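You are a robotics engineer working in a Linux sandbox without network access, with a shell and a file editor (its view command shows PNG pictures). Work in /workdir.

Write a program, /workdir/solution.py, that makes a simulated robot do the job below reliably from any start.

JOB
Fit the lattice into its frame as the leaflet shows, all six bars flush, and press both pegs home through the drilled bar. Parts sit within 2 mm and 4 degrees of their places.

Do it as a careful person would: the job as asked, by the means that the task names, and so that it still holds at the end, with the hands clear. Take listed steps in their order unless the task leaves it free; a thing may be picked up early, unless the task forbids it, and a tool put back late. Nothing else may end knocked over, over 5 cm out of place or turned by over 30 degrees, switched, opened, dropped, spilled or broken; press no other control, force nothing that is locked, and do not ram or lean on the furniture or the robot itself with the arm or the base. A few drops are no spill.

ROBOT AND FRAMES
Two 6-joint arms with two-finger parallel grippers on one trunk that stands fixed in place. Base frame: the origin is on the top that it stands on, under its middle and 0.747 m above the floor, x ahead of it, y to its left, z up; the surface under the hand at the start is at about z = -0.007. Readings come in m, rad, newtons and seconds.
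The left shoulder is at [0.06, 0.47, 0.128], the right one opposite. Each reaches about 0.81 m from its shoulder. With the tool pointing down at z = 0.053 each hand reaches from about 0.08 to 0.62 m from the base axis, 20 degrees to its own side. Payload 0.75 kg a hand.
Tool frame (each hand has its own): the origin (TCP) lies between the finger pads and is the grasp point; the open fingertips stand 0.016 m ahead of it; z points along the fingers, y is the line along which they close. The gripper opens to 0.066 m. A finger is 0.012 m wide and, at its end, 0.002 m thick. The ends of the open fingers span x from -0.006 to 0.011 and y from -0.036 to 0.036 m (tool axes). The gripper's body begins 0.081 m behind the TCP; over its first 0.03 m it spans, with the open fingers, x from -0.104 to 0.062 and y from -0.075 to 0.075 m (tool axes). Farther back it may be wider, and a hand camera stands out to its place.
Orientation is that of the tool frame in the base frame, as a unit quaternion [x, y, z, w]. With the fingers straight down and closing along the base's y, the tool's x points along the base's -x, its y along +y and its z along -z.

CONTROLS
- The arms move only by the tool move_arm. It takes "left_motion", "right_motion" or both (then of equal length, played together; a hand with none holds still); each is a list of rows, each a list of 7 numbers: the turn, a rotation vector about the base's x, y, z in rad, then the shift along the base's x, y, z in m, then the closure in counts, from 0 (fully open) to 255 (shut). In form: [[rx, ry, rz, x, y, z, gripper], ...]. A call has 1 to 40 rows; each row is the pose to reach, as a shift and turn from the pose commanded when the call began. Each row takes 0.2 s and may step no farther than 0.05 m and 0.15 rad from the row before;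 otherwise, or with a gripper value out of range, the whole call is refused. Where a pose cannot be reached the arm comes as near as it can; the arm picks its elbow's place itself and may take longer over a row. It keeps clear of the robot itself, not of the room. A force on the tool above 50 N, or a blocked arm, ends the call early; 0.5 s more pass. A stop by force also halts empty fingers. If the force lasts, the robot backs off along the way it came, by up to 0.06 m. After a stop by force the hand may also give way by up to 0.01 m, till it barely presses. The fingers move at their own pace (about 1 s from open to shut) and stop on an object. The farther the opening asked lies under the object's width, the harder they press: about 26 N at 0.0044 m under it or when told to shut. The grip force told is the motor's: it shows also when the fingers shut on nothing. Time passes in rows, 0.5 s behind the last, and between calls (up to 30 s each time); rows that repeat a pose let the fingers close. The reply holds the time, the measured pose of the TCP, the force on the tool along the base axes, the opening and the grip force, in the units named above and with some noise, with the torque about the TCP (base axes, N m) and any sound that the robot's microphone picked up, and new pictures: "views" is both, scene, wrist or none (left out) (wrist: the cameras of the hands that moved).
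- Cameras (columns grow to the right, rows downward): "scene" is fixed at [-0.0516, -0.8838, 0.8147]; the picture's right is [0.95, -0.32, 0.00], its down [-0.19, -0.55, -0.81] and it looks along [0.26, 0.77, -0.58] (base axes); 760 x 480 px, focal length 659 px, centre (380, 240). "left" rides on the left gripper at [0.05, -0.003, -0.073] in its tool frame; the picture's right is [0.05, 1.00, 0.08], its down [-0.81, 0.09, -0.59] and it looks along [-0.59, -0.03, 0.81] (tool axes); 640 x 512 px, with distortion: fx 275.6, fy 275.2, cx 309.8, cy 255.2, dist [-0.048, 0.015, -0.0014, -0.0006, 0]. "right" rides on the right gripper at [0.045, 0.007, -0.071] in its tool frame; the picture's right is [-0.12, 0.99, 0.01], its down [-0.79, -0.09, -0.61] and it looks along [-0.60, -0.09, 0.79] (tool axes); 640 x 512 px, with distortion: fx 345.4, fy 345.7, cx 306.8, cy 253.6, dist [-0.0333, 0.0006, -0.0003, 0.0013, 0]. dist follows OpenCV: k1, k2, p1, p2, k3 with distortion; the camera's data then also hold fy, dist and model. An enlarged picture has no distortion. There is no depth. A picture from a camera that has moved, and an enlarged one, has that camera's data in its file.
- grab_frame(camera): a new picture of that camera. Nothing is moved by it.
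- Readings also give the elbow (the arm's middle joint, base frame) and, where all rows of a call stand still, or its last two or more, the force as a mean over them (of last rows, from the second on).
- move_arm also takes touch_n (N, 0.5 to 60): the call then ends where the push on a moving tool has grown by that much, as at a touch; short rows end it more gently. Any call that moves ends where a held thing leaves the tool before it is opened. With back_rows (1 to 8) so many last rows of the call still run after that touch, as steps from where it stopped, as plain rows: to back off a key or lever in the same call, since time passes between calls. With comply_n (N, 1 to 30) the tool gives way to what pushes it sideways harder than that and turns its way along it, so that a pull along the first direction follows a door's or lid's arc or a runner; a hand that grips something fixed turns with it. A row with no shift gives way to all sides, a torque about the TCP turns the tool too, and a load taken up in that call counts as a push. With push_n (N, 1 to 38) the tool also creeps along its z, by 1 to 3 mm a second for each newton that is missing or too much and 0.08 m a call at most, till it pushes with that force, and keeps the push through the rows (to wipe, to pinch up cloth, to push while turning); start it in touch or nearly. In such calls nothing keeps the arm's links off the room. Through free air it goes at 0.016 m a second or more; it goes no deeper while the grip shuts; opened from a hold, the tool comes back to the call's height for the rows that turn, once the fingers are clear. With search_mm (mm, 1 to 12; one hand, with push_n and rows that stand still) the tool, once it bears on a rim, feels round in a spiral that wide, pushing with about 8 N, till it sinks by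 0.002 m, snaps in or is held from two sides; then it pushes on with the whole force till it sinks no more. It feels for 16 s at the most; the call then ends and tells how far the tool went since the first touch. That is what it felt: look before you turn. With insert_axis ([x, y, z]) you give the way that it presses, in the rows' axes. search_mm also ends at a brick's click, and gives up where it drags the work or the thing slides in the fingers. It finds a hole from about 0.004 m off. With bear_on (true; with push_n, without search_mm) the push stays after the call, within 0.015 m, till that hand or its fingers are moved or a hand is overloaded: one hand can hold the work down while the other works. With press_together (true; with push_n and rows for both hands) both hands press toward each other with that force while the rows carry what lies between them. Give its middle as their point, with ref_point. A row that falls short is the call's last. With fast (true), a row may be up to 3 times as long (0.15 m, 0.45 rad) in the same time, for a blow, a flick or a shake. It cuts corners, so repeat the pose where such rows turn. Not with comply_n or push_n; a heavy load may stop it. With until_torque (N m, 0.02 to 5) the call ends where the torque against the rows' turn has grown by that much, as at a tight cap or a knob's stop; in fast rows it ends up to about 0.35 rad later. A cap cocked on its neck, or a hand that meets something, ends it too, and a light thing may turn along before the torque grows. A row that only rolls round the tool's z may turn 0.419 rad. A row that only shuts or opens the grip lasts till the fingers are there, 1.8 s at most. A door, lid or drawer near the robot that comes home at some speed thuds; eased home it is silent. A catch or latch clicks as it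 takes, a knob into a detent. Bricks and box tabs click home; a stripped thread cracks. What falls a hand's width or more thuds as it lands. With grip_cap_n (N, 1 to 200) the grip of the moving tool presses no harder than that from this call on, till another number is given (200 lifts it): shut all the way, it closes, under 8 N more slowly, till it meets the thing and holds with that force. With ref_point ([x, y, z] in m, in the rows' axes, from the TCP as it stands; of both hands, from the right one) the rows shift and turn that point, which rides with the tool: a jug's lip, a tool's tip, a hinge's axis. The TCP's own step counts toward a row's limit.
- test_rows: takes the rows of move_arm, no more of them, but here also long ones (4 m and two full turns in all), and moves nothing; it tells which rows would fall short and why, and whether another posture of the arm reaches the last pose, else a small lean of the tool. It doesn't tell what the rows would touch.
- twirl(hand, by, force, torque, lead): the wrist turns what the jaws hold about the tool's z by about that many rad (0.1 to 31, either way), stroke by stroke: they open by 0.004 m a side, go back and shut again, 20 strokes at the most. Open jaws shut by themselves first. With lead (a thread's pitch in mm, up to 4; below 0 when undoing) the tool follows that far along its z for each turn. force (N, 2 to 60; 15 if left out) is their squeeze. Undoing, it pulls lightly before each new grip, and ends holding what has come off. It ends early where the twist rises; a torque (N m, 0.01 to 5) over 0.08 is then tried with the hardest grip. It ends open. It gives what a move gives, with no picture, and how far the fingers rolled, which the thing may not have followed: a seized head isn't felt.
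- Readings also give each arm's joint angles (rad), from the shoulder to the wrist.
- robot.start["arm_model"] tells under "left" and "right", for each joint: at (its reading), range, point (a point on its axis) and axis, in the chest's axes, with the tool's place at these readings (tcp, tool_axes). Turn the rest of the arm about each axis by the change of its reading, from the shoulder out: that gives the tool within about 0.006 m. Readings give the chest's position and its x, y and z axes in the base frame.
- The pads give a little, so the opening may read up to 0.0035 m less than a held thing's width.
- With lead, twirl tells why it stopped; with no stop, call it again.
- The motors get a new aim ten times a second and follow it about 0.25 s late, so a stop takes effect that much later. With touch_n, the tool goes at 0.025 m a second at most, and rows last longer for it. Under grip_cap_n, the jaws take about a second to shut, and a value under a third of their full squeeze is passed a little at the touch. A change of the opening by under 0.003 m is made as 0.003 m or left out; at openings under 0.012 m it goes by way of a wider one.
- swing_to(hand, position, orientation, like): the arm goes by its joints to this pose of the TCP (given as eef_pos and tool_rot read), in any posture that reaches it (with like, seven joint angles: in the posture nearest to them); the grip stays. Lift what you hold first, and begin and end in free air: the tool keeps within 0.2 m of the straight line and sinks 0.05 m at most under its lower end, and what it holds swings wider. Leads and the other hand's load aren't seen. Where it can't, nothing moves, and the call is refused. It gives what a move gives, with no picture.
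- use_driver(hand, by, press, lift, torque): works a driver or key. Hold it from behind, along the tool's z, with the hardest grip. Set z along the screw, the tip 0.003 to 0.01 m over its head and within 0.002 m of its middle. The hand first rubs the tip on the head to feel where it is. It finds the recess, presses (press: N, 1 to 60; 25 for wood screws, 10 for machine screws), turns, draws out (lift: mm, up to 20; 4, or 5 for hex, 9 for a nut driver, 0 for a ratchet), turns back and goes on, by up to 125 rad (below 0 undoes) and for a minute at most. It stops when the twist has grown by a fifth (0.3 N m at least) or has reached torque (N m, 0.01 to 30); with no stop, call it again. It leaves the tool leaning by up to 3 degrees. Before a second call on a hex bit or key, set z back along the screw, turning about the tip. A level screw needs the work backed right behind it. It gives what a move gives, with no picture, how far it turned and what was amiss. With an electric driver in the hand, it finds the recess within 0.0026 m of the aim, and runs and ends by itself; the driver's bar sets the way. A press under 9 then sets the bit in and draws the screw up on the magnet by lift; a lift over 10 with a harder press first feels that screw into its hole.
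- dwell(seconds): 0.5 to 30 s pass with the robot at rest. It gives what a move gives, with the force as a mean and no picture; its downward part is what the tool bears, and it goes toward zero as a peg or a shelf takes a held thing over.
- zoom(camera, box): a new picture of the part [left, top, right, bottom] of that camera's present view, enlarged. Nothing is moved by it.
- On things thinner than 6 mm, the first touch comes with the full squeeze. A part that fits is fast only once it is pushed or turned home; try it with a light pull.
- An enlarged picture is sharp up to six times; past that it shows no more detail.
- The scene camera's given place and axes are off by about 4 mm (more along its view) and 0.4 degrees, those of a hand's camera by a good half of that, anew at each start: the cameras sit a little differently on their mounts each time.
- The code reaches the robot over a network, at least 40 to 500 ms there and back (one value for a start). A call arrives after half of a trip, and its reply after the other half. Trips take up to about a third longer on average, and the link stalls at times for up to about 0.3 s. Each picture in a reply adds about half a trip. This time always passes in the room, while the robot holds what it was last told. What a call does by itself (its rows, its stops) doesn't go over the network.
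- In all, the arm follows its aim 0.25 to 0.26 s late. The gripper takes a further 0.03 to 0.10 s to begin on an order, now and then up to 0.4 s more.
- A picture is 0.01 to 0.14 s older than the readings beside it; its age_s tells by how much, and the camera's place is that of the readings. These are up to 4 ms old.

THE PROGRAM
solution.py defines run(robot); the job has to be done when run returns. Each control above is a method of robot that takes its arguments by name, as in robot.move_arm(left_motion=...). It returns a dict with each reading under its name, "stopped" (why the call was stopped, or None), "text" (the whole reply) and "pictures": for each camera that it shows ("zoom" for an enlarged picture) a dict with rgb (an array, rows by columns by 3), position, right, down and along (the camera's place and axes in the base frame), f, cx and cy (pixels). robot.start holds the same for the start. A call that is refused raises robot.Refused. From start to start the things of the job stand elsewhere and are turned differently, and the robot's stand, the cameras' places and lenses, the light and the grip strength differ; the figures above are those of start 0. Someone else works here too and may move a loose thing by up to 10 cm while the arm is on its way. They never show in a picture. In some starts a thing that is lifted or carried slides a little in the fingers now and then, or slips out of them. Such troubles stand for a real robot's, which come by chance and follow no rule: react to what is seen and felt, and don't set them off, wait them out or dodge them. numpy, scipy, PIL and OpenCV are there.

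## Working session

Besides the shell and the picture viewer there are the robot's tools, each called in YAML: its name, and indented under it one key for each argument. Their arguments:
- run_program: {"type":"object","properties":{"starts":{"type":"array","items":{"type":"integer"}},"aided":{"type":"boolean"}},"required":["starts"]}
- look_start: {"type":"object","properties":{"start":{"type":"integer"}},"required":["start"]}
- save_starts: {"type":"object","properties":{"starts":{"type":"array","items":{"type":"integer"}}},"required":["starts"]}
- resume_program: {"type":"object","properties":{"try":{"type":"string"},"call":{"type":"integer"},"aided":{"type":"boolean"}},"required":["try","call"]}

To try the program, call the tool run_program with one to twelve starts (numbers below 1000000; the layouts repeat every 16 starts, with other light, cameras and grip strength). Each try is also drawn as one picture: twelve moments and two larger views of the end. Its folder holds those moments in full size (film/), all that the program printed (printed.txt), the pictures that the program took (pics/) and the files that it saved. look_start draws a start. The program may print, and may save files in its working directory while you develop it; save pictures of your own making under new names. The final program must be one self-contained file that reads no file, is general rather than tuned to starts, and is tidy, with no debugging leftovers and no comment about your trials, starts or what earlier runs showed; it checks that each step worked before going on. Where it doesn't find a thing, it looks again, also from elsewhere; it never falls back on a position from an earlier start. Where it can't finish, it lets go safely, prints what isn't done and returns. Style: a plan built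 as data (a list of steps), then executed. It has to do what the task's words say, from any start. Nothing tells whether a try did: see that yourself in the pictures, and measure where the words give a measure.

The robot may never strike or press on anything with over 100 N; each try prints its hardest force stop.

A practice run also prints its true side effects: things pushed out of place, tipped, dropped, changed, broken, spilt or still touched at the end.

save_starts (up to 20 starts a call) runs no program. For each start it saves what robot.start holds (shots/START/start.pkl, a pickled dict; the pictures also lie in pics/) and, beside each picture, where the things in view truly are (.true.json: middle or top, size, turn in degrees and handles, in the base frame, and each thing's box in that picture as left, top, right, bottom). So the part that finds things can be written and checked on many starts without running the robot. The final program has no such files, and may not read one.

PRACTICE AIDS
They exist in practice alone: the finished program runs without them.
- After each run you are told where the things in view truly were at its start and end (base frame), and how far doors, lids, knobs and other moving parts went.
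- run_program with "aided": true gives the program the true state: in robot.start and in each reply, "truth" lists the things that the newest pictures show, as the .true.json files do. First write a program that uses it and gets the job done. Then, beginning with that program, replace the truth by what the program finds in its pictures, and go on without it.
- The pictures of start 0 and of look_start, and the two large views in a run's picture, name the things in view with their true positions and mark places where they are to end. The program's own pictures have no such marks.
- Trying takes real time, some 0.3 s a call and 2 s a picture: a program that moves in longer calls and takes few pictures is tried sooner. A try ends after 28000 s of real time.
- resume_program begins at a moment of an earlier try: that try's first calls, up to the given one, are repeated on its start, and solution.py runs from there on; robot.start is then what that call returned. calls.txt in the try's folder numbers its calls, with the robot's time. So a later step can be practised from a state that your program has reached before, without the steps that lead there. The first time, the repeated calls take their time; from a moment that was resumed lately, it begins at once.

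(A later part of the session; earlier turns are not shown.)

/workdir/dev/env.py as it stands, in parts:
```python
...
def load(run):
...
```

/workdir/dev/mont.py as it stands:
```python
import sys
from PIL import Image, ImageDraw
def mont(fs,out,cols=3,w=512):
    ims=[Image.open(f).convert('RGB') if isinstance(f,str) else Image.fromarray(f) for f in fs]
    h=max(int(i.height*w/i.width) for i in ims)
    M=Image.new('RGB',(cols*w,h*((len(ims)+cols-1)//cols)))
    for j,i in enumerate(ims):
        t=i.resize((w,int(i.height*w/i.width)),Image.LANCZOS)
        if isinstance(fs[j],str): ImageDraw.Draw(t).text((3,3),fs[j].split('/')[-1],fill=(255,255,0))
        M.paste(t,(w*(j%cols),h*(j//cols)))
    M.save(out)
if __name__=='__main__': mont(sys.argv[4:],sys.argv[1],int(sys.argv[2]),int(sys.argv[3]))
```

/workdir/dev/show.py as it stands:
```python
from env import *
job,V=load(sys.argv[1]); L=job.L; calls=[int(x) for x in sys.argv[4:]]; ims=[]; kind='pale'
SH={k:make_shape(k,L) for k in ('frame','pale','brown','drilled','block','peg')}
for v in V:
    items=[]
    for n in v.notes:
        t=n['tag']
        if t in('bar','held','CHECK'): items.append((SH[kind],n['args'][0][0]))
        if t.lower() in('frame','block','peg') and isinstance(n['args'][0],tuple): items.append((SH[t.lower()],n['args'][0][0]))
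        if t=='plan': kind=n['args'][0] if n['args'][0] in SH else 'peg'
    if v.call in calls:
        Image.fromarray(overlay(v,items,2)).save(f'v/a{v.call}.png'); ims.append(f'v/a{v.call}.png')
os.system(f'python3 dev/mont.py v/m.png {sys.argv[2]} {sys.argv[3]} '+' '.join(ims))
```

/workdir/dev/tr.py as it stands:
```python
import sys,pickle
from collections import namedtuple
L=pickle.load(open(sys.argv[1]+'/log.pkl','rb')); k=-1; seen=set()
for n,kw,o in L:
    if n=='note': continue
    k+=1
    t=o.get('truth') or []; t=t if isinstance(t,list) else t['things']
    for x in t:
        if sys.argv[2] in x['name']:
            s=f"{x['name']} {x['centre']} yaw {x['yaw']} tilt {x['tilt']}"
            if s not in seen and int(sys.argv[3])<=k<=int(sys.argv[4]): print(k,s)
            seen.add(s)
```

run_program:
  starts: [1,2,3,4,5,6,7,8,10,14]
  aided: true

```text
start 1: the program ran to its end; ended at 1164 s after 390 calls; force stops 0; side effects: none; picture: runs/056_start1/film.png
truly, at the start (base frame, m): lattice frame middle [0.248, 0.004, 0.002], turned -95.0 degrees; pale lattice bar middle [0.29, 0.164, 0.002], turned 1.0 degrees; pale lattice bar middle [0.284, 0.236, 0.002], turned 10.0 degrees; pale lattice bar middle [0.214, -0.246, 0.002], turned -171.0 degrees; brown lattice bar middle [0.234, -0.19, 0.002], turned 7.0 degrees; drilled lattice bar middle [0.441, 0.405, 0.002], turned -171.0 degrees; brown lattice bar middle [0.288, -0.322, 0.002], turned -11.0 degrees; dark peg middle [0.384, 0.331, 0.018], turned 115.0 degrees; dark peg middle [0.424, 0.34, 0.018], turned -25.0 degrees; lattice leaflet middle [0.571, -0.005, 0.128], turned -91.0 degrees; peg block middle [0.404, 0.336, 0.0], turned 13.0 degrees; brass spacer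 middle [0.356, -0.392, 0.002], turned -143.0 degrees; brass spacer middle [0.239, -0.385, 0.002], turned -35.0 degrees
truly, at the end (base frame, m): lattice frame middle [0.247, 0.004, 0.002], turned -95.0 degrees; pale lattice bar middle [0.247, 0.004, 0.002], turned -5.0 degrees; pale lattice bar middle [0.252, 0.059, 0.002], turned -5.0 degrees; pale lattice bar middle [0.242, -0.052, 0.002], turned 175.0 degrees; brown lattice bar middle [0.191, 0.009, 0.002], turned 85.0 degrees; drilled lattice bar middle [0.247, 0.003, 0.002], turned 85.0 degrees; brown lattice bar middle [0.302, -0.002, 0.002], turned 85.0 degrees; dark peg middle [0.297, 0.158, -0.006], turned 41.0 degrees; dark peg middle [0.236, -0.109, 0.01], turned 138.0 degrees; brass spacer middle [0.239, -0.385, 0.002], turned -35.0 degrees; brass spacer middle [0.356, -0.392, 0.002], turned -143.0 degrees; short rail blank middle [0.206, -0.618, 0.002], turned -117.0 degrees; peg block middle [0.403, 0.335, 0.0], turned 13.0 degrees; red wedge middle [0.305, 0.661, 0.019], turned -135.0 degrees; guide bar middle [0.409, -0.618, -0.002], turned -99.0 degrees; dowel block middle [0.091, 0.675, 0.001], turned 25.0 degrees
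Trying to fit the first pale bar: the left arm stopped: stopped in row 4 (left hand): the held thing left the tool; the commanded pose is now the measured one
Trying to fit the second brown bar: the brown bar is not where it was
Trying to set the first peg: TEST DROP
Trying to set the first peg: the fallen peg is out of reach
Trying to set the first peg: the fallen peg is out of reach
Trying to set the first peg: TEST DROP
Trying to set the first peg: the fallen peg is out of reach
Trying to set the second peg: the fallen peg is out of reach
Trying to set the second peg: the fallen peg is out of reach
Trying to set the second peg: the fallen peg is out of reach
Trying to set the second peg: the fallen peg is out of reach
Trying to set the second peg: the fallen peg is out of reach
Trying to set the second peg: the fallen peg is out of reach
Trying to set the second peg: the fallen peg is out of reach
Not done: set the second peg; press the second peg home; check that all bars are flush

start 2: the program ran to its end; ended at 700 s after 239 calls; force stops 0; side effects: lt peg0 was dropped, not set down; picture: runs/056_start2/film.png
truly, at the start (base frame, m): lattice frame middle [0.251, 0.013, 0.008], turned -72.0 degrees; pale lattice bar middle [0.22, 0.18, 0.008], turned 18.0 degrees; pale lattice bar middle [0.412, -0.248, 0.008], turned -175.0 degrees; pale lattice bar middle [0.31, -0.179, 0.008], turned 9.0 degrees; brown lattice bar middle [0.203, 0.233, 0.008], turned 22.0 degrees; drilled lattice bar middle [0.301, -0.131, 0.008], turned 14.0 degrees; brown lattice bar middle [0.065, 0.272, 0.008], turned -176.0 degrees; dark peg middle [0.206, 0.359, 0.024], turned -152.0 degrees; dark peg middle [0.246, 0.363, 0.024], turned -109.0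 degrees; lattice leaflet middle [0.552, 0.051, 0.136], turned -77.0 degrees; peg block middle [0.226, 0.361, 0.006], turned 6.0 degrees; brass spacer middle [0.297, -0.304, 0.007], turned -90.0 degrees; red wedge middle [0.116, 0.617, 0.023], turned -73.0 degrees; brass spacer middle [0.389, -0.32, 0.007], turned -124.0 degrees
truly, at the end (base frame, m): lattice frame middle [0.254, 0.011, 0.008], turned -72.0 degrees; pale lattice bar middle [0.237, 0.062, 0.008], turned 18.0 degrees; pale lattice bar middle [0.271, -0.042, 0.008], turned -162.0 degrees; pale lattice bar middle [0.254, 0.01, 0.008], turned 18.0 degrees; brown lattice bar middle [0.202, -0.006, 0.008], turned -72.0 degrees; drilled lattice bar middle [0.254, 0.011, 0.008], turned 108.0 degrees; brown lattice bar middle [0.306, 0.027, 0.008], turned 108.0 degrees; dark peg middle [0.243, 0.281, 0.0], turned -104.0 degrees; dark peg middle [0.248, 0.064, 0.024], turned -63.0 degrees; peg block middle [0.224, 0.361, 0.006], turned 6.0 degrees; brass spacer middle [0.297, -0.304, 0.007], turned -90.0 degrees; short rail blank middle [0.263, -0.595, 0.008], turned -95.0 degrees; brass spacer middle [0.389, -0.32, 0.007], turned -124.0 degrees; red wedge middle [0.116, 0.617, 0.023], turned -73.0 degrees; guide bar middle [0.476, -0.517, 0.004], turned -78.0 degrees; drill jig leaflet middle [0.677, -0.487, 0.136], turned -76.0 degrees
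Trying to set the first peg: TEST DROP
Trying to set the first peg: the fallen peg is out of reach
Trying to set the first peg: the fallen peg is out of reach
Trying to set the first peg: TEST DROP
Trying to set the first peg: the fallen peg is out of reach
Trying to set the first peg: the fallen peg is out of reach
Trying to set the first peg: the fallen peg is out of reach
Not done: set the first peg; press the first peg home; set the second peg; press the second peg home; check that all bars are flush

start 3: the program ran to its end; ended at 1139 s after 390 calls; force stops 0; side effects: lt peg0 was dropped, not set down; picture: runs/056_start3/film.png
truly, at the start (base frame, m): lattice frame middle [0.317, -0.006, 0.007], turned -77.0 degrees; pale lattice bar middle [0.28, -0.187, 0.007], turned -166.0 degrees; pale lattice bar middle [0.418, -0.249, 0.007], turned 13.0 degrees; pale lattice bar middle [0.298, 0.222, 0.007], turned -164.0 degrees; brown lattice bar middle [0.291, 0.157, 0.007], turned -162.0 degrees; drilled lattice bar middle [0.154, 0.241, 0.007], turned -174.0 degrees; brown lattice bar middle [0.46, -0.197, 0.007], turned 10.0 degrees; dark peg middle [0.298, 0.322, 0.023], turned 45.0 degrees; dark peg middle [0.337, 0.338, 0.023], turned 135.0 degrees; brass spacer middle [0.379, -0.327, 0.006], turned -83.0 degrees; brass spacer middle [0.445, -0.322, 0.006], turned -108.0 degrees; peg block middle [0.317, 0.33, 0.005], turned 22.0 degrees; lattice leaflet middle [0.585, 0.108, 0.133], turned -79.0 degrees
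truly, at the end (base frame, m): lattice frame middle [0.316, -0.001, 0.007], turned -76.0 degrees; pale lattice bar middle [0.316, -0.001, 0.007], turned -166.0 degrees; pale lattice bar middle [0.33, -0.056, 0.007], turned 14.0 degrees; pale lattice bar middle [0.303, 0.054, 0.007], turned -166.0 degrees; brown lattice bar middle [0.372, 0.013, 0.007], turned 104.0 degrees; drilled lattice bar middle [0.316, -0.001, 0.007], turned 104.0 degrees; brown lattice bar middle [0.261, -0.015, 0.007], turned 104.0 degrees; dark peg middle [0.312, 0.256, -0.001], turned 22.0 degrees; dark peg middle [0.343, -0.113, 0.015], turned 102.0 degrees; peg block middle [0.314, 0.329, 0.005], turned 23.0 degrees; brass spacer middle [0.379, -0.327, 0.006], turned -83.0 degrees; short rail blank middle [0.283, -0.619, 0.007], turned -88.0 degrees; red wedge middle [0.219, 0.654, 0.022], turned -87.0 degrees; brass spacer middle [0.445, -0.322, 0.006], turned -108.0 degrees; dowel block middle [0.017, 0.62, 0.006], turned 8.0 degrees; guide bar middle [0.582, -0.586, 0.003], turned -73.0 degrees
Trying to fit the second brown bar: the brown bar is not where it was
Trying to set the first peg: TEST DROP
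Trying to set the first peg: the left arm stopped: stopped in row 3 (left hand): the held thing left the tool; the commanded pose is now the measured one
Trying to set the first peg: TEST DROP
Trying to set the second peg: the hand has no proper grip on the peg
Trying to set the second peg: the peg does not stand in its block
Trying to set the second peg: the left arm stopped: stopped in row 3 (left hand): the held thing left the tool; the commanded pose is now the measured one
Trying to set the second peg: the fallen peg is out of reach
Trying to set the second peg: the fallen peg is out of reach
Trying to set the second peg: the fallen peg is out of reach
Trying to set the second peg: the fallen peg is out of reach
Not done: set the second peg; press the second peg home; check that all bars are flush

start 4: the program ran to its end; ended at 707 s after 265 calls; force stops 0; side effects: none; picture: runs/056_start4/film.png
truly, at the start (base frame, m): lattice frame middle [0.21, 0.007, 0.003], turned 98.0 degrees; pale lattice bar middle [0.281, -0.143, 0.003], turned -172.0 degrees; pale lattice bar middle [0.339, -0.278, 0.003], turned -155.0 degrees; pale lattice bar middle [0.195, 0.191, 0.003], turned 7.0 degrees; brown lattice bar middle [0.342, 0.328, 0.003], turned -170.0 degrees; drilled lattice bar middle [0.234, 0.231, 0.003], turned -170.0 degrees; brown lattice bar middle [0.311, -0.204, 0.003], turned 16.0 degrees; dark peg middle [0.1, 0.305, 0.018], turned -60.0 degrees; dark peg middle [0.139, 0.307, 0.018], turned -72.0 degrees; lattice leaflet middle [0.495, 0.089, 0.122], turned -80.0 degrees; brass spacer middle [0.373, -0.333, 0.003], turned -86.0 degrees; peg block middle [0.12, 0.306, 0.002], turned 2.0 degrees; brass spacer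 middle [0.26, -0.388, 0.003], turned -108.0 degrees
truly, at the end (base frame, m): lattice frame middle [0.212, 0.007, 0.003], turned 97.0 degrees; pale lattice bar middle [0.211, 0.007, 0.003], turned -172.0 degrees; pale lattice bar middle [0.218, -0.045, 0.003], turned -173.0 degrees; pale lattice bar middle [0.205, 0.06, 0.003], turned 7.0 degrees; brown lattice bar middle [0.264, 0.014, 0.003], turned 98.0 degrees; drilled lattice bar middle [0.212, 0.007, 0.003], turned 97.0 degrees; brown lattice bar middle [0.159, 0.001, 0.003], turned 98.0 degrees; dark peg middle [0.198, 0.113, 0.011], turned -55.0 degrees; dark peg middle [0.225, -0.099, 0.01], turned -38.0 degrees; brass spacer middle [0.26, -0.388, 0.003], turned -108.0 degrees; short rail blank middle [0.218, -0.564, 0.004], turned -105.0 degrees; brass spacer middle [0.373, -0.333, 0.003], turned -86.0 degrees; peg block middle [0.121, 0.308, 0.002], turned 2.0 degrees; red wedge middle [0.153, 0.634, 0.02], turned -104.0 degrees; guide bar middle [0.508, -0.529, 0.0], turned -84.0 degrees; drill jig leaflet middle [0.637, -0.512, 0.122], turned -80.0 degrees
Trying to fit the second brown bar: the brown bar is not where it was
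Trying to set the first peg: TEST DROP
Trying to set the second peg: TEST DROP
All steps are done.

start 5: the program ran to its end; ended at 770 s after 281 calls; force stops 0; side effects: none; picture: runs/056_start5/film.png
truly, at the start (base frame, m): lattice frame middle [0.325, -0.03, 0.009], turned -16.0 degrees; pale lattice bar middle [0.319, -0.359, 0.009], turned 177.0 degrees; pale lattice bar middle [0.33, 0.357, 0.009], turned -164.0 degrees; pale lattice bar middle [0.331, 0.179, 0.009], turned -6.0 degrees; brown lattice bar middle [0.338, -0.237, 0.009], turned -13.0 degrees; drilled lattice bar middle [0.273, -0.286, 0.009], turned 1.0 degrees; brown lattice bar middle [0.359, 0.137, 0.009], turned -5.0 degrees; dark peg middle [0.277, 0.271, 0.025], turned 60.0 degrees; dark peg middle [0.316, 0.277, 0.025], turned -94.0 degrees; peg block middle [0.297, 0.274, 0.008], turned 10.0 degrees; lattice leaflet middle [0.607, -0.022, 0.121], turned -97.0 degrees
truly, at the end (base frame, m): lattice frame middle [0.324, -0.027, 0.009], turned -16.0 degrees; pale lattice bar middle [0.376, -0.042, 0.009], turned -106.0 degrees; pale lattice bar middle [0.273, -0.013, 0.009], turned 74.0 degrees; pale lattice bar middle [0.324, -0.027, 0.009], turned -106.0 degrees; brown lattice bar middle [0.31, -0.079, 0.009], turned -16.0 degrees; drilled lattice bar middle [0.325, -0.027, 0.009], turned -16.0 degrees; brown lattice bar middle [0.339, 0.025, 0.009], turned -16.0 degrees; dark peg middle [0.221, 0.002, 0.017], turned 34.0 degrees; brass spacer middle [0.194, -0.404, 0.008], turned -113.0 degrees; brass spacer middle [0.36, -0.438, 0.008], turned -51.0 degrees; red wedge middle [0.289, 0.597, 0.027], turned -76.0 degrees; peg block middle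 [0.295, 0.275, 0.008], turned 11.0 degrees; dowel block middle [0.161, 0.625, 0.008], turned 21.0 degrees; guide bar middle [0.376, -0.667, 0.006], turned -96.0 degrees; drill jig leaflet middle [0.554, -0.681, 0.121], turned -95.0 degrees
Trying to fit the first brown bar: the brown bar is not where it was
Trying to set the first peg: TEST DROP
Trying to set the second peg: TEST DROP
All steps are done.

start 6: the program ran to its end; ended at 860 s after 256 calls; force stops 0; side effects: none; picture: runs/056_start6/film.png
truly, at the start (base frame, m): lattice frame middle [0.234, 0.168, 0.003], turned -176.0 degrees; pale lattice bar middle [0.319, 0.313, 0.003], turned 4.0 degrees; pale lattice bar middle [0.257, 0.59, 0.003], turned 20.0 degrees; pale lattice bar middle [0.277, -0.05, 0.003], turned 176.0 degrees; brown lattice bar middle [0.321, -0.124, 0.003], turned 8.0 degrees; drilled lattice bar middle [0.287, -0.183, 0.003], turned -180.0 degrees; brown lattice bar middle [0.349, 0.379, 0.003], turned 4.0 degrees; dark peg middle [0.298, 0.467, 0.018], turned 22.0 degrees; dark peg middle [0.335, 0.47, 0.018], turned 69.0 degrees; guide bar middle [0.48, -0.445, 0.001], turned -88.0 degrees; short rail blank middle [0.264, -0.393, 0.003], turned -90.0 degrees; bush block middle [0.408, -0.663, 0.003], turned 7.0 degrees; brass spacer middle [0.345, -0.267, 0.004], turned -131.0 degrees; drill jig leaflet middle [0.659, -0.402, 0.128], turned -82.0 degrees; brass spacer middle [0.41, -0.245, 0.004], turned -46.0 degrees; peg block middle [0.317, 0.469, 0.002], turned 4.0 degrees
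truly, at the end (base frame, m): lattice frame middle [0.231, 0.165, 0.003], turned -176.0 degrees; pale lattice bar middle [0.231, 0.165, 0.003], turned -86.0 degrees; pale lattice bar middle [0.281, 0.168, 0.003], turned -86.0 degrees; pale lattice bar middle [0.181, 0.162, 0.003], turned 94.0 degrees; brown lattice bar middle [0.235, 0.115, 0.003], turned 4.0 degrees; drilled lattice bar middle [0.231, 0.165, 0.003], turned -176.0 degrees; brown lattice bar middle [0.229, 0.215, 0.003], turned 4.0 degrees; dark peg middle [0.326, 0.435, -0.004], turned 113.0 degrees; dark peg middle [0.334, 0.46, 0.027], turned 83.0 degrees; short rail blank middle [0.264, -0.393, 0.003], turned -90.0 degrees; peg block middle [0.315, 0.468, 0.002], turned 4.0 degrees; brass spacer middle [0.345, -0.267, 0.004], turned -131.0 degrees; guide bar middle [0.48, -0.445, 0.001], turned -88.0 degrees; brass spacer middle [0.41, -0.245, 0.004], turned -46.0 degrees; bush block middle [0.408, -0.663, 0.003], turned 7.0 degrees; red wedge middle [0.18, 0.744, 0.018], turned -75.0 degrees
Trying to set the first peg: TEST DROP
Trying to set the first peg: the fallen peg is out of reach
Trying to set the first peg: the fallen peg is out of reach
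Trying to set the first peg: TEST DROP
Trying to set the first peg: the fallen peg is out of reach
Trying to set the first peg: the fallen peg is out of reach
Trying to set the first peg: the fallen peg is out of reach
Not done: set the first peg; press the first peg home; set the second peg; press the second peg home; check that all bars are flush

start 7: the program ran to its end; ended at 498 s after 147 calls; force stops 1, the hardest at 53 N; side effects: lt frame is still touched; picture: runs/056_start7/film.png
truly, at the start (base frame, m): lattice frame middle [0.317, 0.042, 0.007], turned -82.0 degrees; pale lattice bar middle [0.356, 0.414, 0.007], turned 22.0 degrees; pale lattice bar middle [0.301, 0.257, 0.007], turned 6.0 degrees; pale lattice bar middle [0.295, -0.219, 0.007], turned -176.0 degrees; brown lattice bar middle [0.32, -0.118, 0.007], turned 5.0 degrees; drilled lattice bar middle [0.346, -0.176, 0.007], turned -3.0 degrees; brown lattice bar middle [0.297, 0.219, 0.007], turned -177.0 degrees; dark peg middle [0.145, 0.344, 0.024], turned -48.0 degrees; dark peg middle [0.187, 0.341, 0.024], turned 171.0 degrees; guide bar middle [0.507, -0.47, 0.003], turned -86.0 degrees; brass spacer middle [0.375, -0.306, 0.006], turned -113.0 degrees; short rail blank middle [0.262, -0.575, 0.006], turned -51.0 degrees; drill jig leaflet middle [0.668, -0.511, 0.132], turned -83.0 degrees; peg block middle [0.166, 0.343, 0.006], turned -4.0 degrees; bush block middle [0.412, -0.768, 0.005], turned 7.0 degrees
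truly, at the end (base frame, m): lattice frame middle [0.214, 0.354, 0.059], turned -132.0 degrees; pale lattice bar middle [0.252, 0.396, 0.055], turned -44.0 degrees; pale lattice bar middle [0.285, 0.187, 0.003], turned 7.0 degrees; pale lattice bar middle [0.295, -0.219, 0.007], turned -176.0 degrees; brown lattice bar middle [0.32, -0.118, 0.007], turned 5.0 degrees; drilled lattice bar middle [0.346, -0.176, 0.007], turned -3.0 degrees; brown lattice bar middle [0.309, 0.223, 0.003], turned -178.0 degrees; dark peg middle [0.194, 0.285, 0.024], turned -74.0 degrees; brass spacer middle [0.285, -0.376, 0.006], turned -67.0 degrees; short rail blank middle [0.262, -0.575, 0.006], turned -51.0 degrees; brass spacer middle [0.375, -0.306, 0.006], turned -113.0 degrees; peg block middle [0.213, 0.274, 0.006], turned -31.0 degrees; trial dowel middle [0.135, 0.656, 0.025], turned -82.0 degrees; guide bar middle [0.507, -0.47, 0.003], turned -86.0 degrees; red wedge middle [0.256, 0.722, 0.021], turned -78.0 degrees; trial dowel middle [0.13, 0.695, 0.025], turned -82.0 degrees
Trying to fit the second pale bar: the left arm stopped: stopped in row 12 (left hand): the held thing left the tool; the commanded pose is now the measured one
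Trying to fit the second pale bar: the left arm stopped: stopped in row 4 (left hand): the force on the tool passed its limit at 53 N (the readings are from after the stop); the commanded pose is now the measured one
Trying to fit the second pale bar: the hand has no proper grip on the toppled pale bar
Trying to fit the second pale bar: the hand has no proper grip on the toppled pale bar
Trying to fit the second pale bar: the frame is not seen
Trying to fit the second pale bar: the frame is not seen
Trying to fit the second pale bar: the frame is not seen
Not done: fit the second pale bar; fit the third pale bar; fit the first brown bar; fit the second brown bar; fit the drilled bar; set the first peg; press the first peg home; set the second peg; press the second peg home; check that all bars are flush

start 8: the program ran to its end; ended at 1414 s after 415 calls; force stops 0; side effects: none; picture: runs/056_start8/film.png
truly, at the start (base frame, m): lattice frame middle [0.299, -0.107, 0.009], turned -107.0 degrees; pale lattice bar middle [0.331, 0.063, 0.009], turned -3.0 degrees; pale lattice bar middle [0.255, 0.251, 0.009], turned 149.0 degrees; pale lattice bar middle [0.354, -0.444, 0.009], turned 163.0 degrees; brown lattice bar middle [0.302, -0.303, 0.009], turned 167.0 degrees; drilled lattice bar middle [0.407, 0.112, 0.009], turned 175.0 degrees; brown lattice bar middle [0.249, -0.333, 0.009], turned -9.0 degrees; lattice leaflet middle [0.584, -0.208, 0.128], turned -97.0 degrees; peg block middle [0.474, 0.223, 0.008], turned -12.0 degrees; brass spacer middle [0.277, -0.512, 0.009], turned -142.0 degrees; brass spacer middle [0.223, -0.5, 0.009], turned -84.0 degrees
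truly, at the end (base frame, m): lattice frame middle [0.298, -0.103, 0.009], turned -106.0 degrees; pale lattice bar middle [0.298, -0.103, 0.009], turned -16.0 degrees; pale lattice bar middle [0.313, -0.05, 0.009], turned 164.0 degrees; pale lattice bar middle [0.283, -0.156, 0.009], turned 164.0 degrees; brown lattice bar middle [0.351, -0.118, 0.009], turned -106.0 degrees; drilled lattice bar middle [0.297, -0.103, 0.009], turned 74.0 degrees; brown lattice bar middle [0.244, -0.088, 0.009], turned 74.0 degrees; dark peg middle [0.267, -0.211, 0.017], turned 5.0 degrees; dark peg middle [0.433, 0.023, 0.002], turned 88.0 degrees; red wedge middle [0.309, 0.532, 0.026], turned -43.0 degrees; brass spacer middle [0.277, -0.512, 0.009], turned -142.0 degrees; brass spacer middle [0.223, -0.5, 0.009], turned -84.0 degrees; dowel block middle [0.258, 0.6, 0.008], turned 16.0 degrees; short rail blank middle [0.155, -0.643, 0.009], turned -108.0 degrees; guide bar middle [0.364, -0.725, 0.006], turned -89.0 degrees; peg block middle [0.473, 0.224, 0.008], turned -12.0 degrees
Trying to fit the first pale bar: the left arm stopped: stopped in row 4 (left hand): the held thing left the tool; the commanded pose is now the measured one
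Trying to fit the third pale bar: the pale bar is not where it was
Trying to fit the first brown bar: the right arm stopped: stopped in row 5 (right hand): the held thing left the tool; the commanded pose is now the measured one
Trying to set the first peg: TEST DROP
Trying to set the first peg: the fallen peg is out of reach
Trying to set the first peg: the fallen peg is out of reach
Trying to set the first peg: TEST DROP
Trying to set the second peg: the fallen peg is out of reach
Trying to set the second peg: no loose peg is seen
Trying to set the second peg: no loose peg is seen
Trying to set the second peg: the fallen peg is out of reach
Trying to set the second peg: no loose peg is seen
Trying to set the second peg: no loose peg is seen
Trying to set the second peg: the fallen peg is out of reach
Not done: set the second peg; press the second peg home; check that all bars are flush

start 10: the program ran to its end; ended at 721 s after 252 calls; force stops 0; side effects: none; picture: runs/056_start10/film.png
truly, at the start (base frame, m): lattice frame middle [0.318, -0.022, 0.007], turned -82.0 degrees; pale lattice bar middle [0.372, 0.428, 0.007], turned 171.0 degrees; pale lattice bar middle [0.36, 0.265, 0.007], turned -170.0 degrees; pale lattice bar middle [0.321, -0.312, 0.007], turned -178.0 degrees; brown lattice bar middle [0.372, 0.197, 0.007], turned 28.0 degrees; drilled lattice bar middle [0.385, -0.202, 0.007], turned 171.0 degrees; brown lattice bar middle [0.294, -0.26, 0.007], turned 3.0 degrees; dark peg middle [0.4, 0.327, 0.024], turned 161.0 degrees; dark peg middle [0.443, 0.328, 0.024], turned 141.0 degrees; lattice leaflet middle [0.616, 0.002, 0.121], turned -87.0 degrees; peg block middle [0.422, 0.327, 0.006], turned 1.0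 degrees; brass spacer middle [0.372, -0.367, 0.006], turned -94.0 degrees; brass spacer middle [0.437, -0.367, 0.006], turned -76.0 degrees
truly, at the end (base frame, m): lattice frame middle [0.324, -0.02, 0.007], turned -83.0 degrees; pale lattice bar middle [0.317, 0.037, 0.007], turned -173.0 degrees; pale lattice bar middle [0.324, -0.02, 0.007], turned -173.0 degrees; pale lattice bar middle [0.331, -0.078, 0.007], turned -173.0 degrees; brown lattice bar middle [0.381, -0.013, 0.007], turned 97.0 degrees; drilled lattice bar middle [0.324, -0.02, 0.007], turned -83.0 degrees; brown lattice bar middle [0.266, -0.027, 0.007], turned 97.0 degrees; dark peg middle [0.337, -0.136, 0.015], turned 178.0 degrees; dark peg middle [0.31, 0.096, 0.015], turned 150.0 degrees; short rail blank middle [0.233, -0.561, 0.007], turned -95.0 degrees; brass spacer middle [0.372, -0.367, 0.006], turned -94.0 degrees; red wedge middle [0.232, 0.625, 0.024], turned -140.0 degrees; peg block middle [0.421, 0.329, 0.006], turned -1.0 degrees; brass spacer middle [0.437, -0.367, 0.006], turned -76.0 degrees; dowel block middle [0.116, 0.628, 0.006], turned 13.0 degrees; guide bar middle [0.491, -0.562, 0.003], turned -74.0 degrees
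Trying to set the first peg: TEST DROP
Trying to set the second peg: TEST DROP
All steps are done.

start 14: the program ran to its end; ended at 1047 s after 352 calls; force stops 0; side effects: lt peg1 was dropped, not set down; picture: runs/056_start14/film.png
truly, at the start (base frame, m): lattice frame middle [0.205, 0.001, 0.007], turned 6.0 degrees; pale lattice bar middle [0.309, 0.179, 0.007], turned 1.0 degrees; pale lattice bar middle [0.328, 0.239, 0.007], turned 11.0 degrees; pale lattice bar middle [0.291, -0.293, 0.007], turned -162.0 degrees; brown lattice bar middle [0.282, 0.305, 0.007], turned 12.0 degrees; drilled lattice bar middle [0.341, -0.153, 0.007], turned 7.0 degrees; brown lattice bar middle [0.204, -0.218, 0.007], turned 14.0 degrees; dark peg middle [0.268, 0.381, 0.023], turned 40.0 degrees; dark peg middle [0.31, 0.378, 0.023], turned 102.0 degrees; guide bar middle [0.49, -0.556, 0.002], turned -95.0 degrees; brass spacer middle [0.336, -0.345, 0.007], turned -74.0 degrees; short rail blank middle [0.293, -0.585, 0.006], turned -90.0 degrees; brass spacer middle [0.274, -0.348, 0.007], turned -93.0 degrees; drill jig leaflet middle [0.648, -0.542, 0.127], turned -84.0 degrees; peg block middle [0.289, 0.38, 0.005], turned -4.0 degrees; bush block middle [0.388, -0.793, 0.006], turned 6.0 degrees
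truly, at the end (base frame, m): lattice frame middle [0.205, -0.004, 0.007], turned 5.0 degrees; pale lattice bar middle [0.205, -0.004, 0.007], turned -85.0 degrees; pale lattice bar middle [0.261, 0.0, 0.007], turned -85.0 degrees; pale lattice bar middle [0.148, -0.009, 0.007], turned -85.0 degrees; brown lattice bar middle [0.2, 0.052, 0.007], turned 5.0 degrees; drilled lattice bar middle [0.205, -0.004, 0.007], turned 5.0 degrees; brown lattice bar middle [0.21, -0.061, 0.007], turned 5.0 degrees; dark peg middle [0.319, 0.005, 0.015], turned -61.0 degrees; dark peg middle [0.254, 0.243, -0.001], turned 20.0 degrees; peg block middle [0.286, 0.38, 0.005], turned -4.0 degrees; brass spacer middle [0.274, -0.348, 0.007], turned -93.0 degrees; brass spacer middle [0.336, -0.345, 0.007], turned -74.0 degrees; short rail blank middle [0.293, -0.585, 0.006], turned -90.0 degrees; guide bar middle [0.49, -0.556, 0.002], turned -95.0 degrees; drill jig leaflet middle [0.648, -0.542, 0.127], turned -84.0 degrees; bush block middle [0.388, -0.793, 0.006], turned 6.0 degrees
Trying to fit the first brown bar: the brown bar is not where it was
Trying to fit the first brown bar: the hand has no proper grip on the brown bar
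Trying to set the first peg: TEST DROP
Trying to set the second peg: TEST DROP
Trying to set the second peg: the fallen peg is out of reach
Trying to set the second peg: the fallen peg is out of reach
Trying to set the second peg: the fallen peg is out of reach
Trying to set the second peg: the fallen peg is out of reach
Trying to set the second peg: the fallen peg is out of reach
Trying to set the second peg: the fallen peg is out of reach
Not done: set the second peg; press the second peg home; check that all bars are flush
```

```bash
cd /workdir && awk '$1>=34' runs/056_start7/trace.txt | grep -v "candidate block\|holes\| way " | cut -c1-150 | head -70; python3 dev/tr.py runs/056_start7 "pale" 36 100 | cut -c1-70 | head -30;  python3 dev/tr.py runs/056_start7 "lattice frame" 36 120 | cut -c1-70 | head
```

```text
37 frame 0.90/449 [1.1,-3.3,-0.6,-0.3,-3.5,-3.8]
37 CHECK 0.94/212 [-0.3,0.1,-0.3,-0.1,1.6,-0.1]
37 plan pale left 0.17 0.0 [6.5,8.5]
38 bar 0.98/244 [-0.4,-0.9,0.3,0.7,-0.1,1.2]
39 bar 0.98/193 [-0.2,0.7,0.5,1.,2.,-0.7]
39 shifted -0.05
39 room [21.,36.8]
41 grasp [0.64,-0.,-0.3,-1.94,0.15,0.42]
42 width 15.0
44 TROUBLE the left arm stopped: stopped in row 12 (left hand): the held thing left the tool; the commanded pose is now the measured one
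59 refound 0.94/1180 [-1.1,-0.3,-1.,-0.2,6.3,-3.6]
59 candidate pale 1.19 [0.3,-0.22,0.01] 0.07 [0.25,1.66] 0.0
59 candidate brown 1.34 [0.3,0.23,0.01] 0.08 [0.63,0.5] 0.0
59 candidate brown 1.26 [0.32,-0.12,0.01] 0.1 [-1.3,-1.03] -0.0
59 candidate brown 1.22 [0.35,-0.17,0.01] -0.04 [-0.98,-0.91] -0.0
59 candidate toppled pale 1.35 [0.29,0.2,0.01] -3.07 [-0.81,-0.96] -0.01
59 plan toppled  left 2.78 16.0 0
61 bar 0.98/240 [0.1,1.2,-1.7,-0.7,1.4,1.3]
62 bar 0.98/207 [-0.,-1.5,-1.3,0.3,6.3,-0.3]
62 shifted -0.07
62 room [23.7,4.2]
64 TROUBLE the left arm stopped: stopped in row 4 (left hand): the force on the tool passed its limit at 53 N (the readings are from after the stop); 
78 refound 0.92/1920 [1.,-0.4,0.8,0.9,-1.8,3.]
78 candidate pale 1.11 [0.3,-0.22,0.01] 0.07 [0.55,0.73] 0.0
78 candidate brown 1.29 [0.31,0.22,0.01] 0.05 [0.68,0.95] 0.01
78 candidate brown 1.22 [0.33,-0.11,0.01] 0.1 [-1.54,-0.7] -0.0
78 candidate brown 1.16 [0.35,-0.17,0.01] -0.04 [-1.09,-0.46] -0.0
78 candidate toppled pale 1.15 [0.29,0.2,0.01] -3.07 [7.2,0.7] -0.15
78 plan toppled  left 3.07 16.0 0
80 bar 0.97/175 [0.6,3.8,-6.8,107.8,-23.2,-9.3]
81 bar 1.00/141 [-1.5,-0.,0.6,31.2,-1.2,0.6]
81 shifted -0.09
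81 room [-1.8,12.3]
83 grasp [7.4,-7.7,18.3,-36.2,-31.5,6.2]
84 grasp [7.5,-9.1,18.1,-46.,-38.,7.3]
85 grasp [7.4,-9.2,18.1,-47.9,-40.,7.5]
86 width 0.0
86 TROUBLE the hand has no proper grip on the toppled pale bar
100 refound 0.89/1874 [7.6,5.8,0.5,1.3,1.2,-7.5]
100 candidate pale 1.16 [0.3,-0.22,0.01] 0.07 [-0.07,0.05] 0.0
100 candidate brown 1.31 [0.31,0.22,0.01] 0.05 [-0.85,-0.85] 0.0
100 candidate brown 1.26 [0.32,-0.12,0.01] 0.1 [-1.8,-2.] 0.0
100 candidate brown 1.2 [0.35,-0.17,0.01] -0.04 [-2.1,-1.3] -0.0
100 candidate toppled pale 1.27 [0.29,0.19,0.01] -3.05 [-3.,-2.3] -0.04
100 plan toppled  left 2.55 16.0 0
102 bar 0.96/228 [-0.1,0.6,-0.9,-0.5,-0.9,2.7]
103 bar 0.99/195 [0.1,-0.3,-1.,0.3,4.6,0.1]
103 shifted -0.08
103 room [8.8,5.]
105 grasp [0.3,-1.5,6.9,-20.6,-5.2,0.5]
106 grasp [0.7,-2.3,6.9,-16.3,-5.1,-0.9]
107 grasp [0.9,-2.6,6.9,-20.5,-9.2,0.4]
108 width 23.1
108 TROUBLE the hand has no proper grip on the toppled pale bar
122 refound 0.25/265 [-151.9,47.8,-1.8,-1.4,-1.6,-56.4]
122 TROUBLE the frame is not seen
134 refound 0.20/304 [-381.5,60.1,0.1,-0.,1.9,-36.7]
134 TROUBLE the frame is not seen
146 refound 0.21/437 [307.5,60.1,4.8,-2.5,1.5,727.]
146 TROUBLE the frame is not seen
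147 NOT 
43 pale lattice bar [0.299, 0.258, 0.036] yaw 6.0 tilt 0
44 pale lattice bar [0.284, 0.196, 0.003] yaw 4.0 tilt 90
64 pale lattice bar [0.285, 0.192, 0.003] yaw 3.0 tilt 90
83 pale lattice bar [0.312, 0.092, 0.007] yaw 8.0 tilt 0
83 pale lattice bar [0.285, 0.189, 0.003] yaw 2.0 tilt 90
84 pale lattice bar [0.312, 0.091, 0.007] yaw 8.0 tilt 0
84 pale lattice bar [0.285, 0.188, 0.003] yaw 2.0 tilt 90
86 pale lattice bar [0.306, 0.107, 0.007] yaw 8.0 tilt 0
86 pale lattice bar [0.285, 0.191, 0.003] yaw 5.0 tilt 90
83 lattice frame [0.319, 0.036, 0.007] yaw -82.0 tilt 0
84 lattice frame [0.319, 0.034, 0.007] yaw -82.0 tilt 0
86 lattice frame [0.313, 0.05, 0.007] yaw -82.0 tilt 0
88 lattice frame [0.313, 0.051, 0.007] yaw -82.0 tilt 0
105 lattice frame [0.314, 0.049, 0.009] yaw -83.0 tilt 1
106 lattice frame [0.315, 0.048, 0.008] yaw -83.0 tilt 0
107 lattice frame [0.315, 0.047, 0.008] yaw -83.0 tilt 1
108 lattice frame [0.314, 0.051, 0.007] yaw -83.0 tilt 0
110 lattice frame [0.315, 0.045, 0.007] yaw -83.0 tilt 0
111 lattice frame [0.314, 0.053, 0.036] yaw -83.0 tilt 1
```

View /workdir/runs/056_start7/film.png

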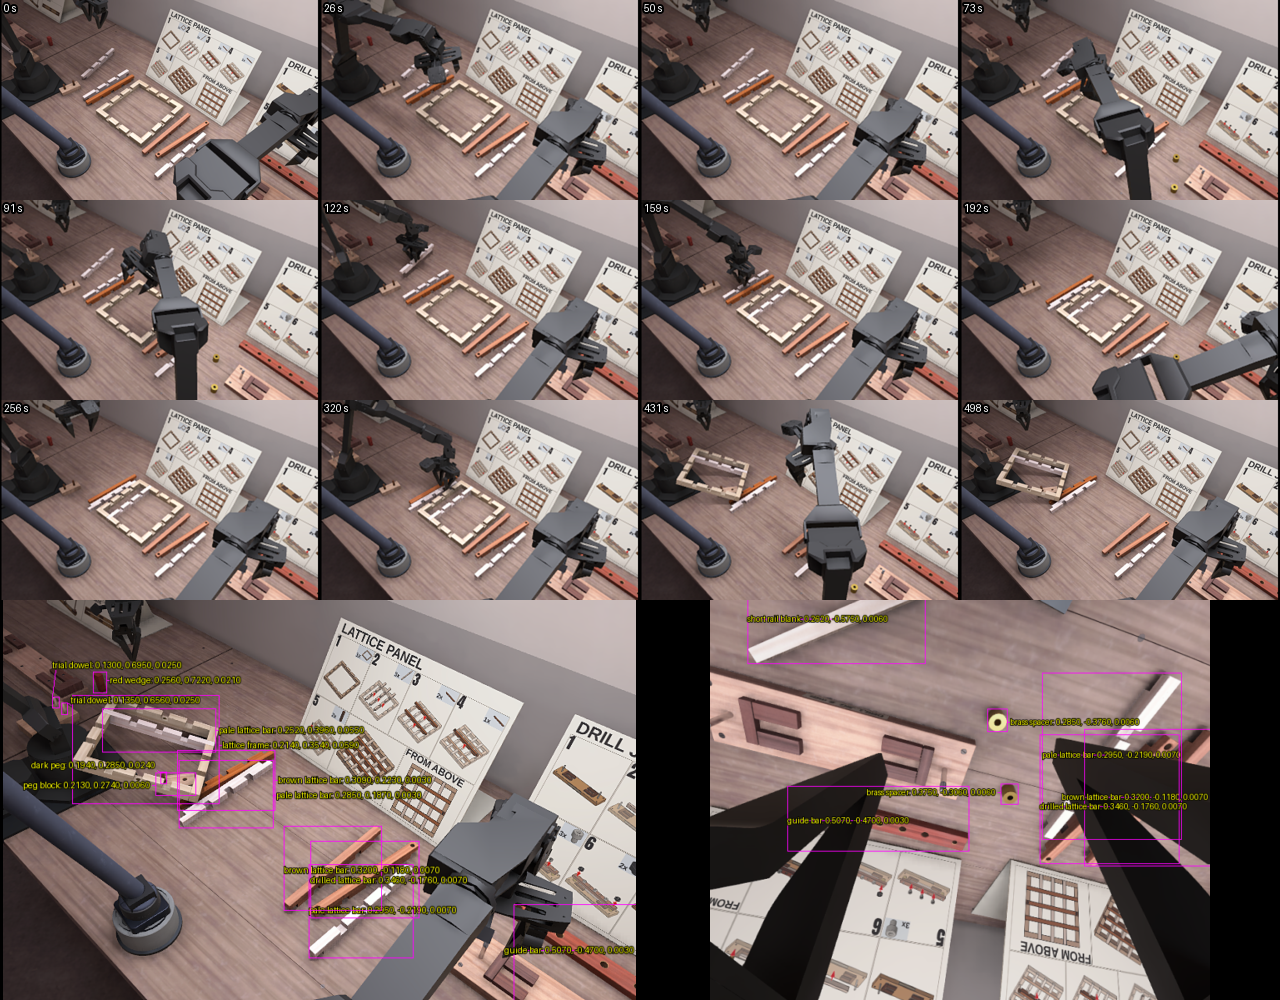

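```bash
cd /workdir && python3 - <<'E'
import pickle
L=pickle.load(open('runs/056_start7/log.pkl','rb')); k=-1
for n,kw,o in L:
    if n=='note': continue
    k+=1
    if 61<=k<=67 or 80<=k<=88 or 102<=k<=113:
        t=o.get('truth') or []; t=t if isinstance(t,list) else t['things']
        print(k,o['left_eef_pos'],o['left_ft_force'],o['left_opening'],'|',' '.join(f"{x['name'][:3]}{x['centre']}{x['yaw']:.0f}/{x['tilt']}" for x in t if 'lattice' in x['name'] and 'leaf' not in x['name'] and (x['centre'][1]>0.15 or 'frame' in x['name'])).replace(', ',','))
E
python3 dev/show.py runs/056_start7 3 500 62 81 103 61 80 112
```

```text
61 [0.2833, 0.2023, 0.2089] [-5.8, 4.8, -3.1] 0.0656 | lat[0.319,0.043,0.007]-82/0 pal[0.284,0.196,0.003]4/90 bro[0.296,0.221,0.007]-176/0
62 [0.2282, 0.1913, 0.0519] [2.8, -0.7, 2.9] 0.0388 | lat[0.319,0.043,0.007]-82/0 pal[0.284,0.196,0.003]4/90 bro[0.296,0.221,0.007]-176/0
63 [0.2343, 0.1974, 0.0357] [-2.9, -1.8, 12.0] 0.0388 | lat[0.319,0.043,0.007]-82/0 pal[0.284,0.196,0.003]4/90 bro[0.297,0.221,0.007]-176/0
64 [0.2422, 0.1914, 0.0366] [-1.1, 0.4, 5.2] 0.0388 | lat[0.319,0.043,0.007]-82/0 pal[0.285,0.192,0.003]3/90 bro[0.306,0.214,0.007]-177/2
65 [0.242, 0.1924, 0.0367] [-1.0, 3.4, -3.3] 0.0384 | lat[0.319,0.043,0.007]-82/0 pal[0.285,0.192,0.003]3/90 bro[0.306,0.214,0.007]-177/0
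66 [0.2423, 0.1913, 0.0377] [0.1, -1.2, -1.8] 0.0496 | lat[0.319,0.043,0.007]-82/0 pal[0.285,0.192,0.003]3/90 bro[0.306,0.215,0.007]-178/0
67 [0.2404, 0.1931, 0.0752] [-1.0, 0.8, -6.0] 0.0496 | lat[0.319,0.043,0.007]-82/0 pal[0.285,0.192,0.003]3/90 bro[0.306,0.215,0.007]-178/0
80 [0.25, 0.2208, 0.2062] [1.9, -6.4, 3.2] 0.0656 | lat[0.319,0.043,0.007]-82/0 pal[0.285,0.192,0.003]3/90 bro[0.306,0.215,0.007]-178/0
81 [0.3389, 0.1933, 0.0514] [-7.4, 6.0, -0.4] 0.0384 | lat[0.319,0.043,0.007]-82/0 pal[0.285,0.192,0.003]3/90 bro[0.306,0.215,0.007]-178/0
82 [0.3358, 0.1907, 0.0382] [4.2, -1.2, 7.5] 0.0381 | lat[0.319,0.043,0.007]-82/0 pal[0.285,0.192,0.003]3/90 bro[0.306,0.215,0.007]-178/0
83 [0.3359, 0.1831, 0.0369] [5.0, -2.9, 29.0] 0.0374 | lat[0.319,0.036,0.007]-82/0 pal[0.285,0.189,0.003]2/90 bro[0.306,0.211,0.009]-178/20
84 [0.336, 0.1817, 0.0367] [6.5, -3.8, 28.7] 0.0374 | lat[0.319,0.034,0.007]-82/0 pal[0.285,0.188,0.003]2/90 bro[0.306,0.21,0.009]-178/24
85 [0.3359, 0.1816, 0.0367] [2.3, -1.4, 24.6] 0.0377 | lat[0.319,0.034,0.007]-82/0 pal[0.285,0.188,0.003]2/90 bro[0.306,0.21,0.009]-178/24
86 [0.331, 0.178, 0.0375] [0.3, -3.3, 24.2] 0.0 | lat[0.313,0.05,0.007]-82/0 pal[0.285,0.191,0.003]5/90 bro[0.306,0.216,0.007]-178/0
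87 [0.3309, 0.178, 0.0377] [4.0, -3.0, 4.7] 0.0 | lat[0.313,0.05,0.007]-82/0 pal[0.285,0.191,0.003]5/90 bro[0.306,0.216,0.007]-178/0
88 [0.3308, 0.1782, 0.0379] [-2.4, 2.8, 0.3] 0.0109 | lat[0.313,0.051,0.007]-82/0 pal[0.285,0.191,0.003]5/90 bro[0.306,0.216,0.007]-178/0
102 [0.2831, 0.1999, 0.2072] [-4.4, 6.1, -4.2] 0.066 | lat[0.313,0.051,0.007]-82/0 pal[0.285,0.191,0.003]5/90 bro[0.306,0.216,0.007]-178/0
103 [0.2305, 0.182, 0.0525] [1.2, -0.5, 3.6] 0.0381 | lat[0.313,0.051,0.007]-82/0 pal[0.285,0.191,0.003]5/90 bro[0.306,0.216,0.007]-178/0
104 [0.2351, 0.1882, 0.0362] [-2.0, -2.8, 10.8] 0.0381 | lat[0.313,0.051,0.007]-82/0 pal[0.285,0.191,0.003]5/90 bro[0.306,0.216,0.008]-178/3
105 [0.2411, 0.1898, 0.0225] [-4.8, 5.4, 25.8] 0.0371 | lat[0.314,0.049,0.009]-83/1 pal[0.285,0.191,0.003]5/90 bro[0.309,0.228,0.003]179/90
106 [0.2415, 0.189, 0.0225] [-4.8, 9.5, 21.6] 0.0371 | lat[0.315,0.048,0.008]-83/0 pal[0.285,0.191,0.003]5/90 bro[0.309,0.228,0.003]179/90
107 [0.2417, 0.1887, 0.0224] [-1.8, 1.6, 24.8] 0.0371 | lat[0.315,0.047,0.008]-83/1 pal[0.285,0.191,0.003]5/90 bro[0.309,0.228,0.003]179/90
108 [0.2422, 0.1854, 0.0222] [-1.8, 0.3, 16.7] 0.0231 | lat[0.314,0.051,0.007]-83/0 pal[0.285,0.187,0.003]6/90 bro[0.309,0.228,0.003]179/90
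109 [0.2422, 0.1854, 0.0222] [1.5, -5.9, 6.1] 0.0231 | lat[0.314,0.051,0.007]-83/0 pal[0.286,0.187,0.003]6/90 bro[0.309,0.228,0.003]179/90
110 [0.2419, 0.1853, 0.0222] [0.2, -0.8, 0.4] 0.034 | lat[0.315,0.045,0.007]-83/0 pal[0.286,0.187,0.003]6/90 bro[0.309,0.228,0.003]179/90
111 [0.2397, 0.1918, 0.0543] [0.0, -0.6, -8.6] 0.034 | lat[0.314,0.053,0.036]-83/1 pal[0.285,0.187,0.003]7/90 bro[0.309,0.228,0.003]179/90
112 [0.3055, 0.5826, 0.3043] [-6.1, -0.4, -7.0] 0.066 | lat[0.146,0.41,0.122]-139/52 pal[0.189,0.446,0.111]-63/52 pal[0.285,0.187,0.003]7/90 bro[0.309,0.228,0.003]179/90
113 [0.2983, 0.434, 0.3027] [-4.3, 2.3, -6.1] 0.066 | lat[0.134,0.412,0.121]-136/52 pal[0.174,0.451,0.11]-60/52 pal[0.285,0.187,0.003]7/90 bro[0.309,0.228,0.003]179/90
```

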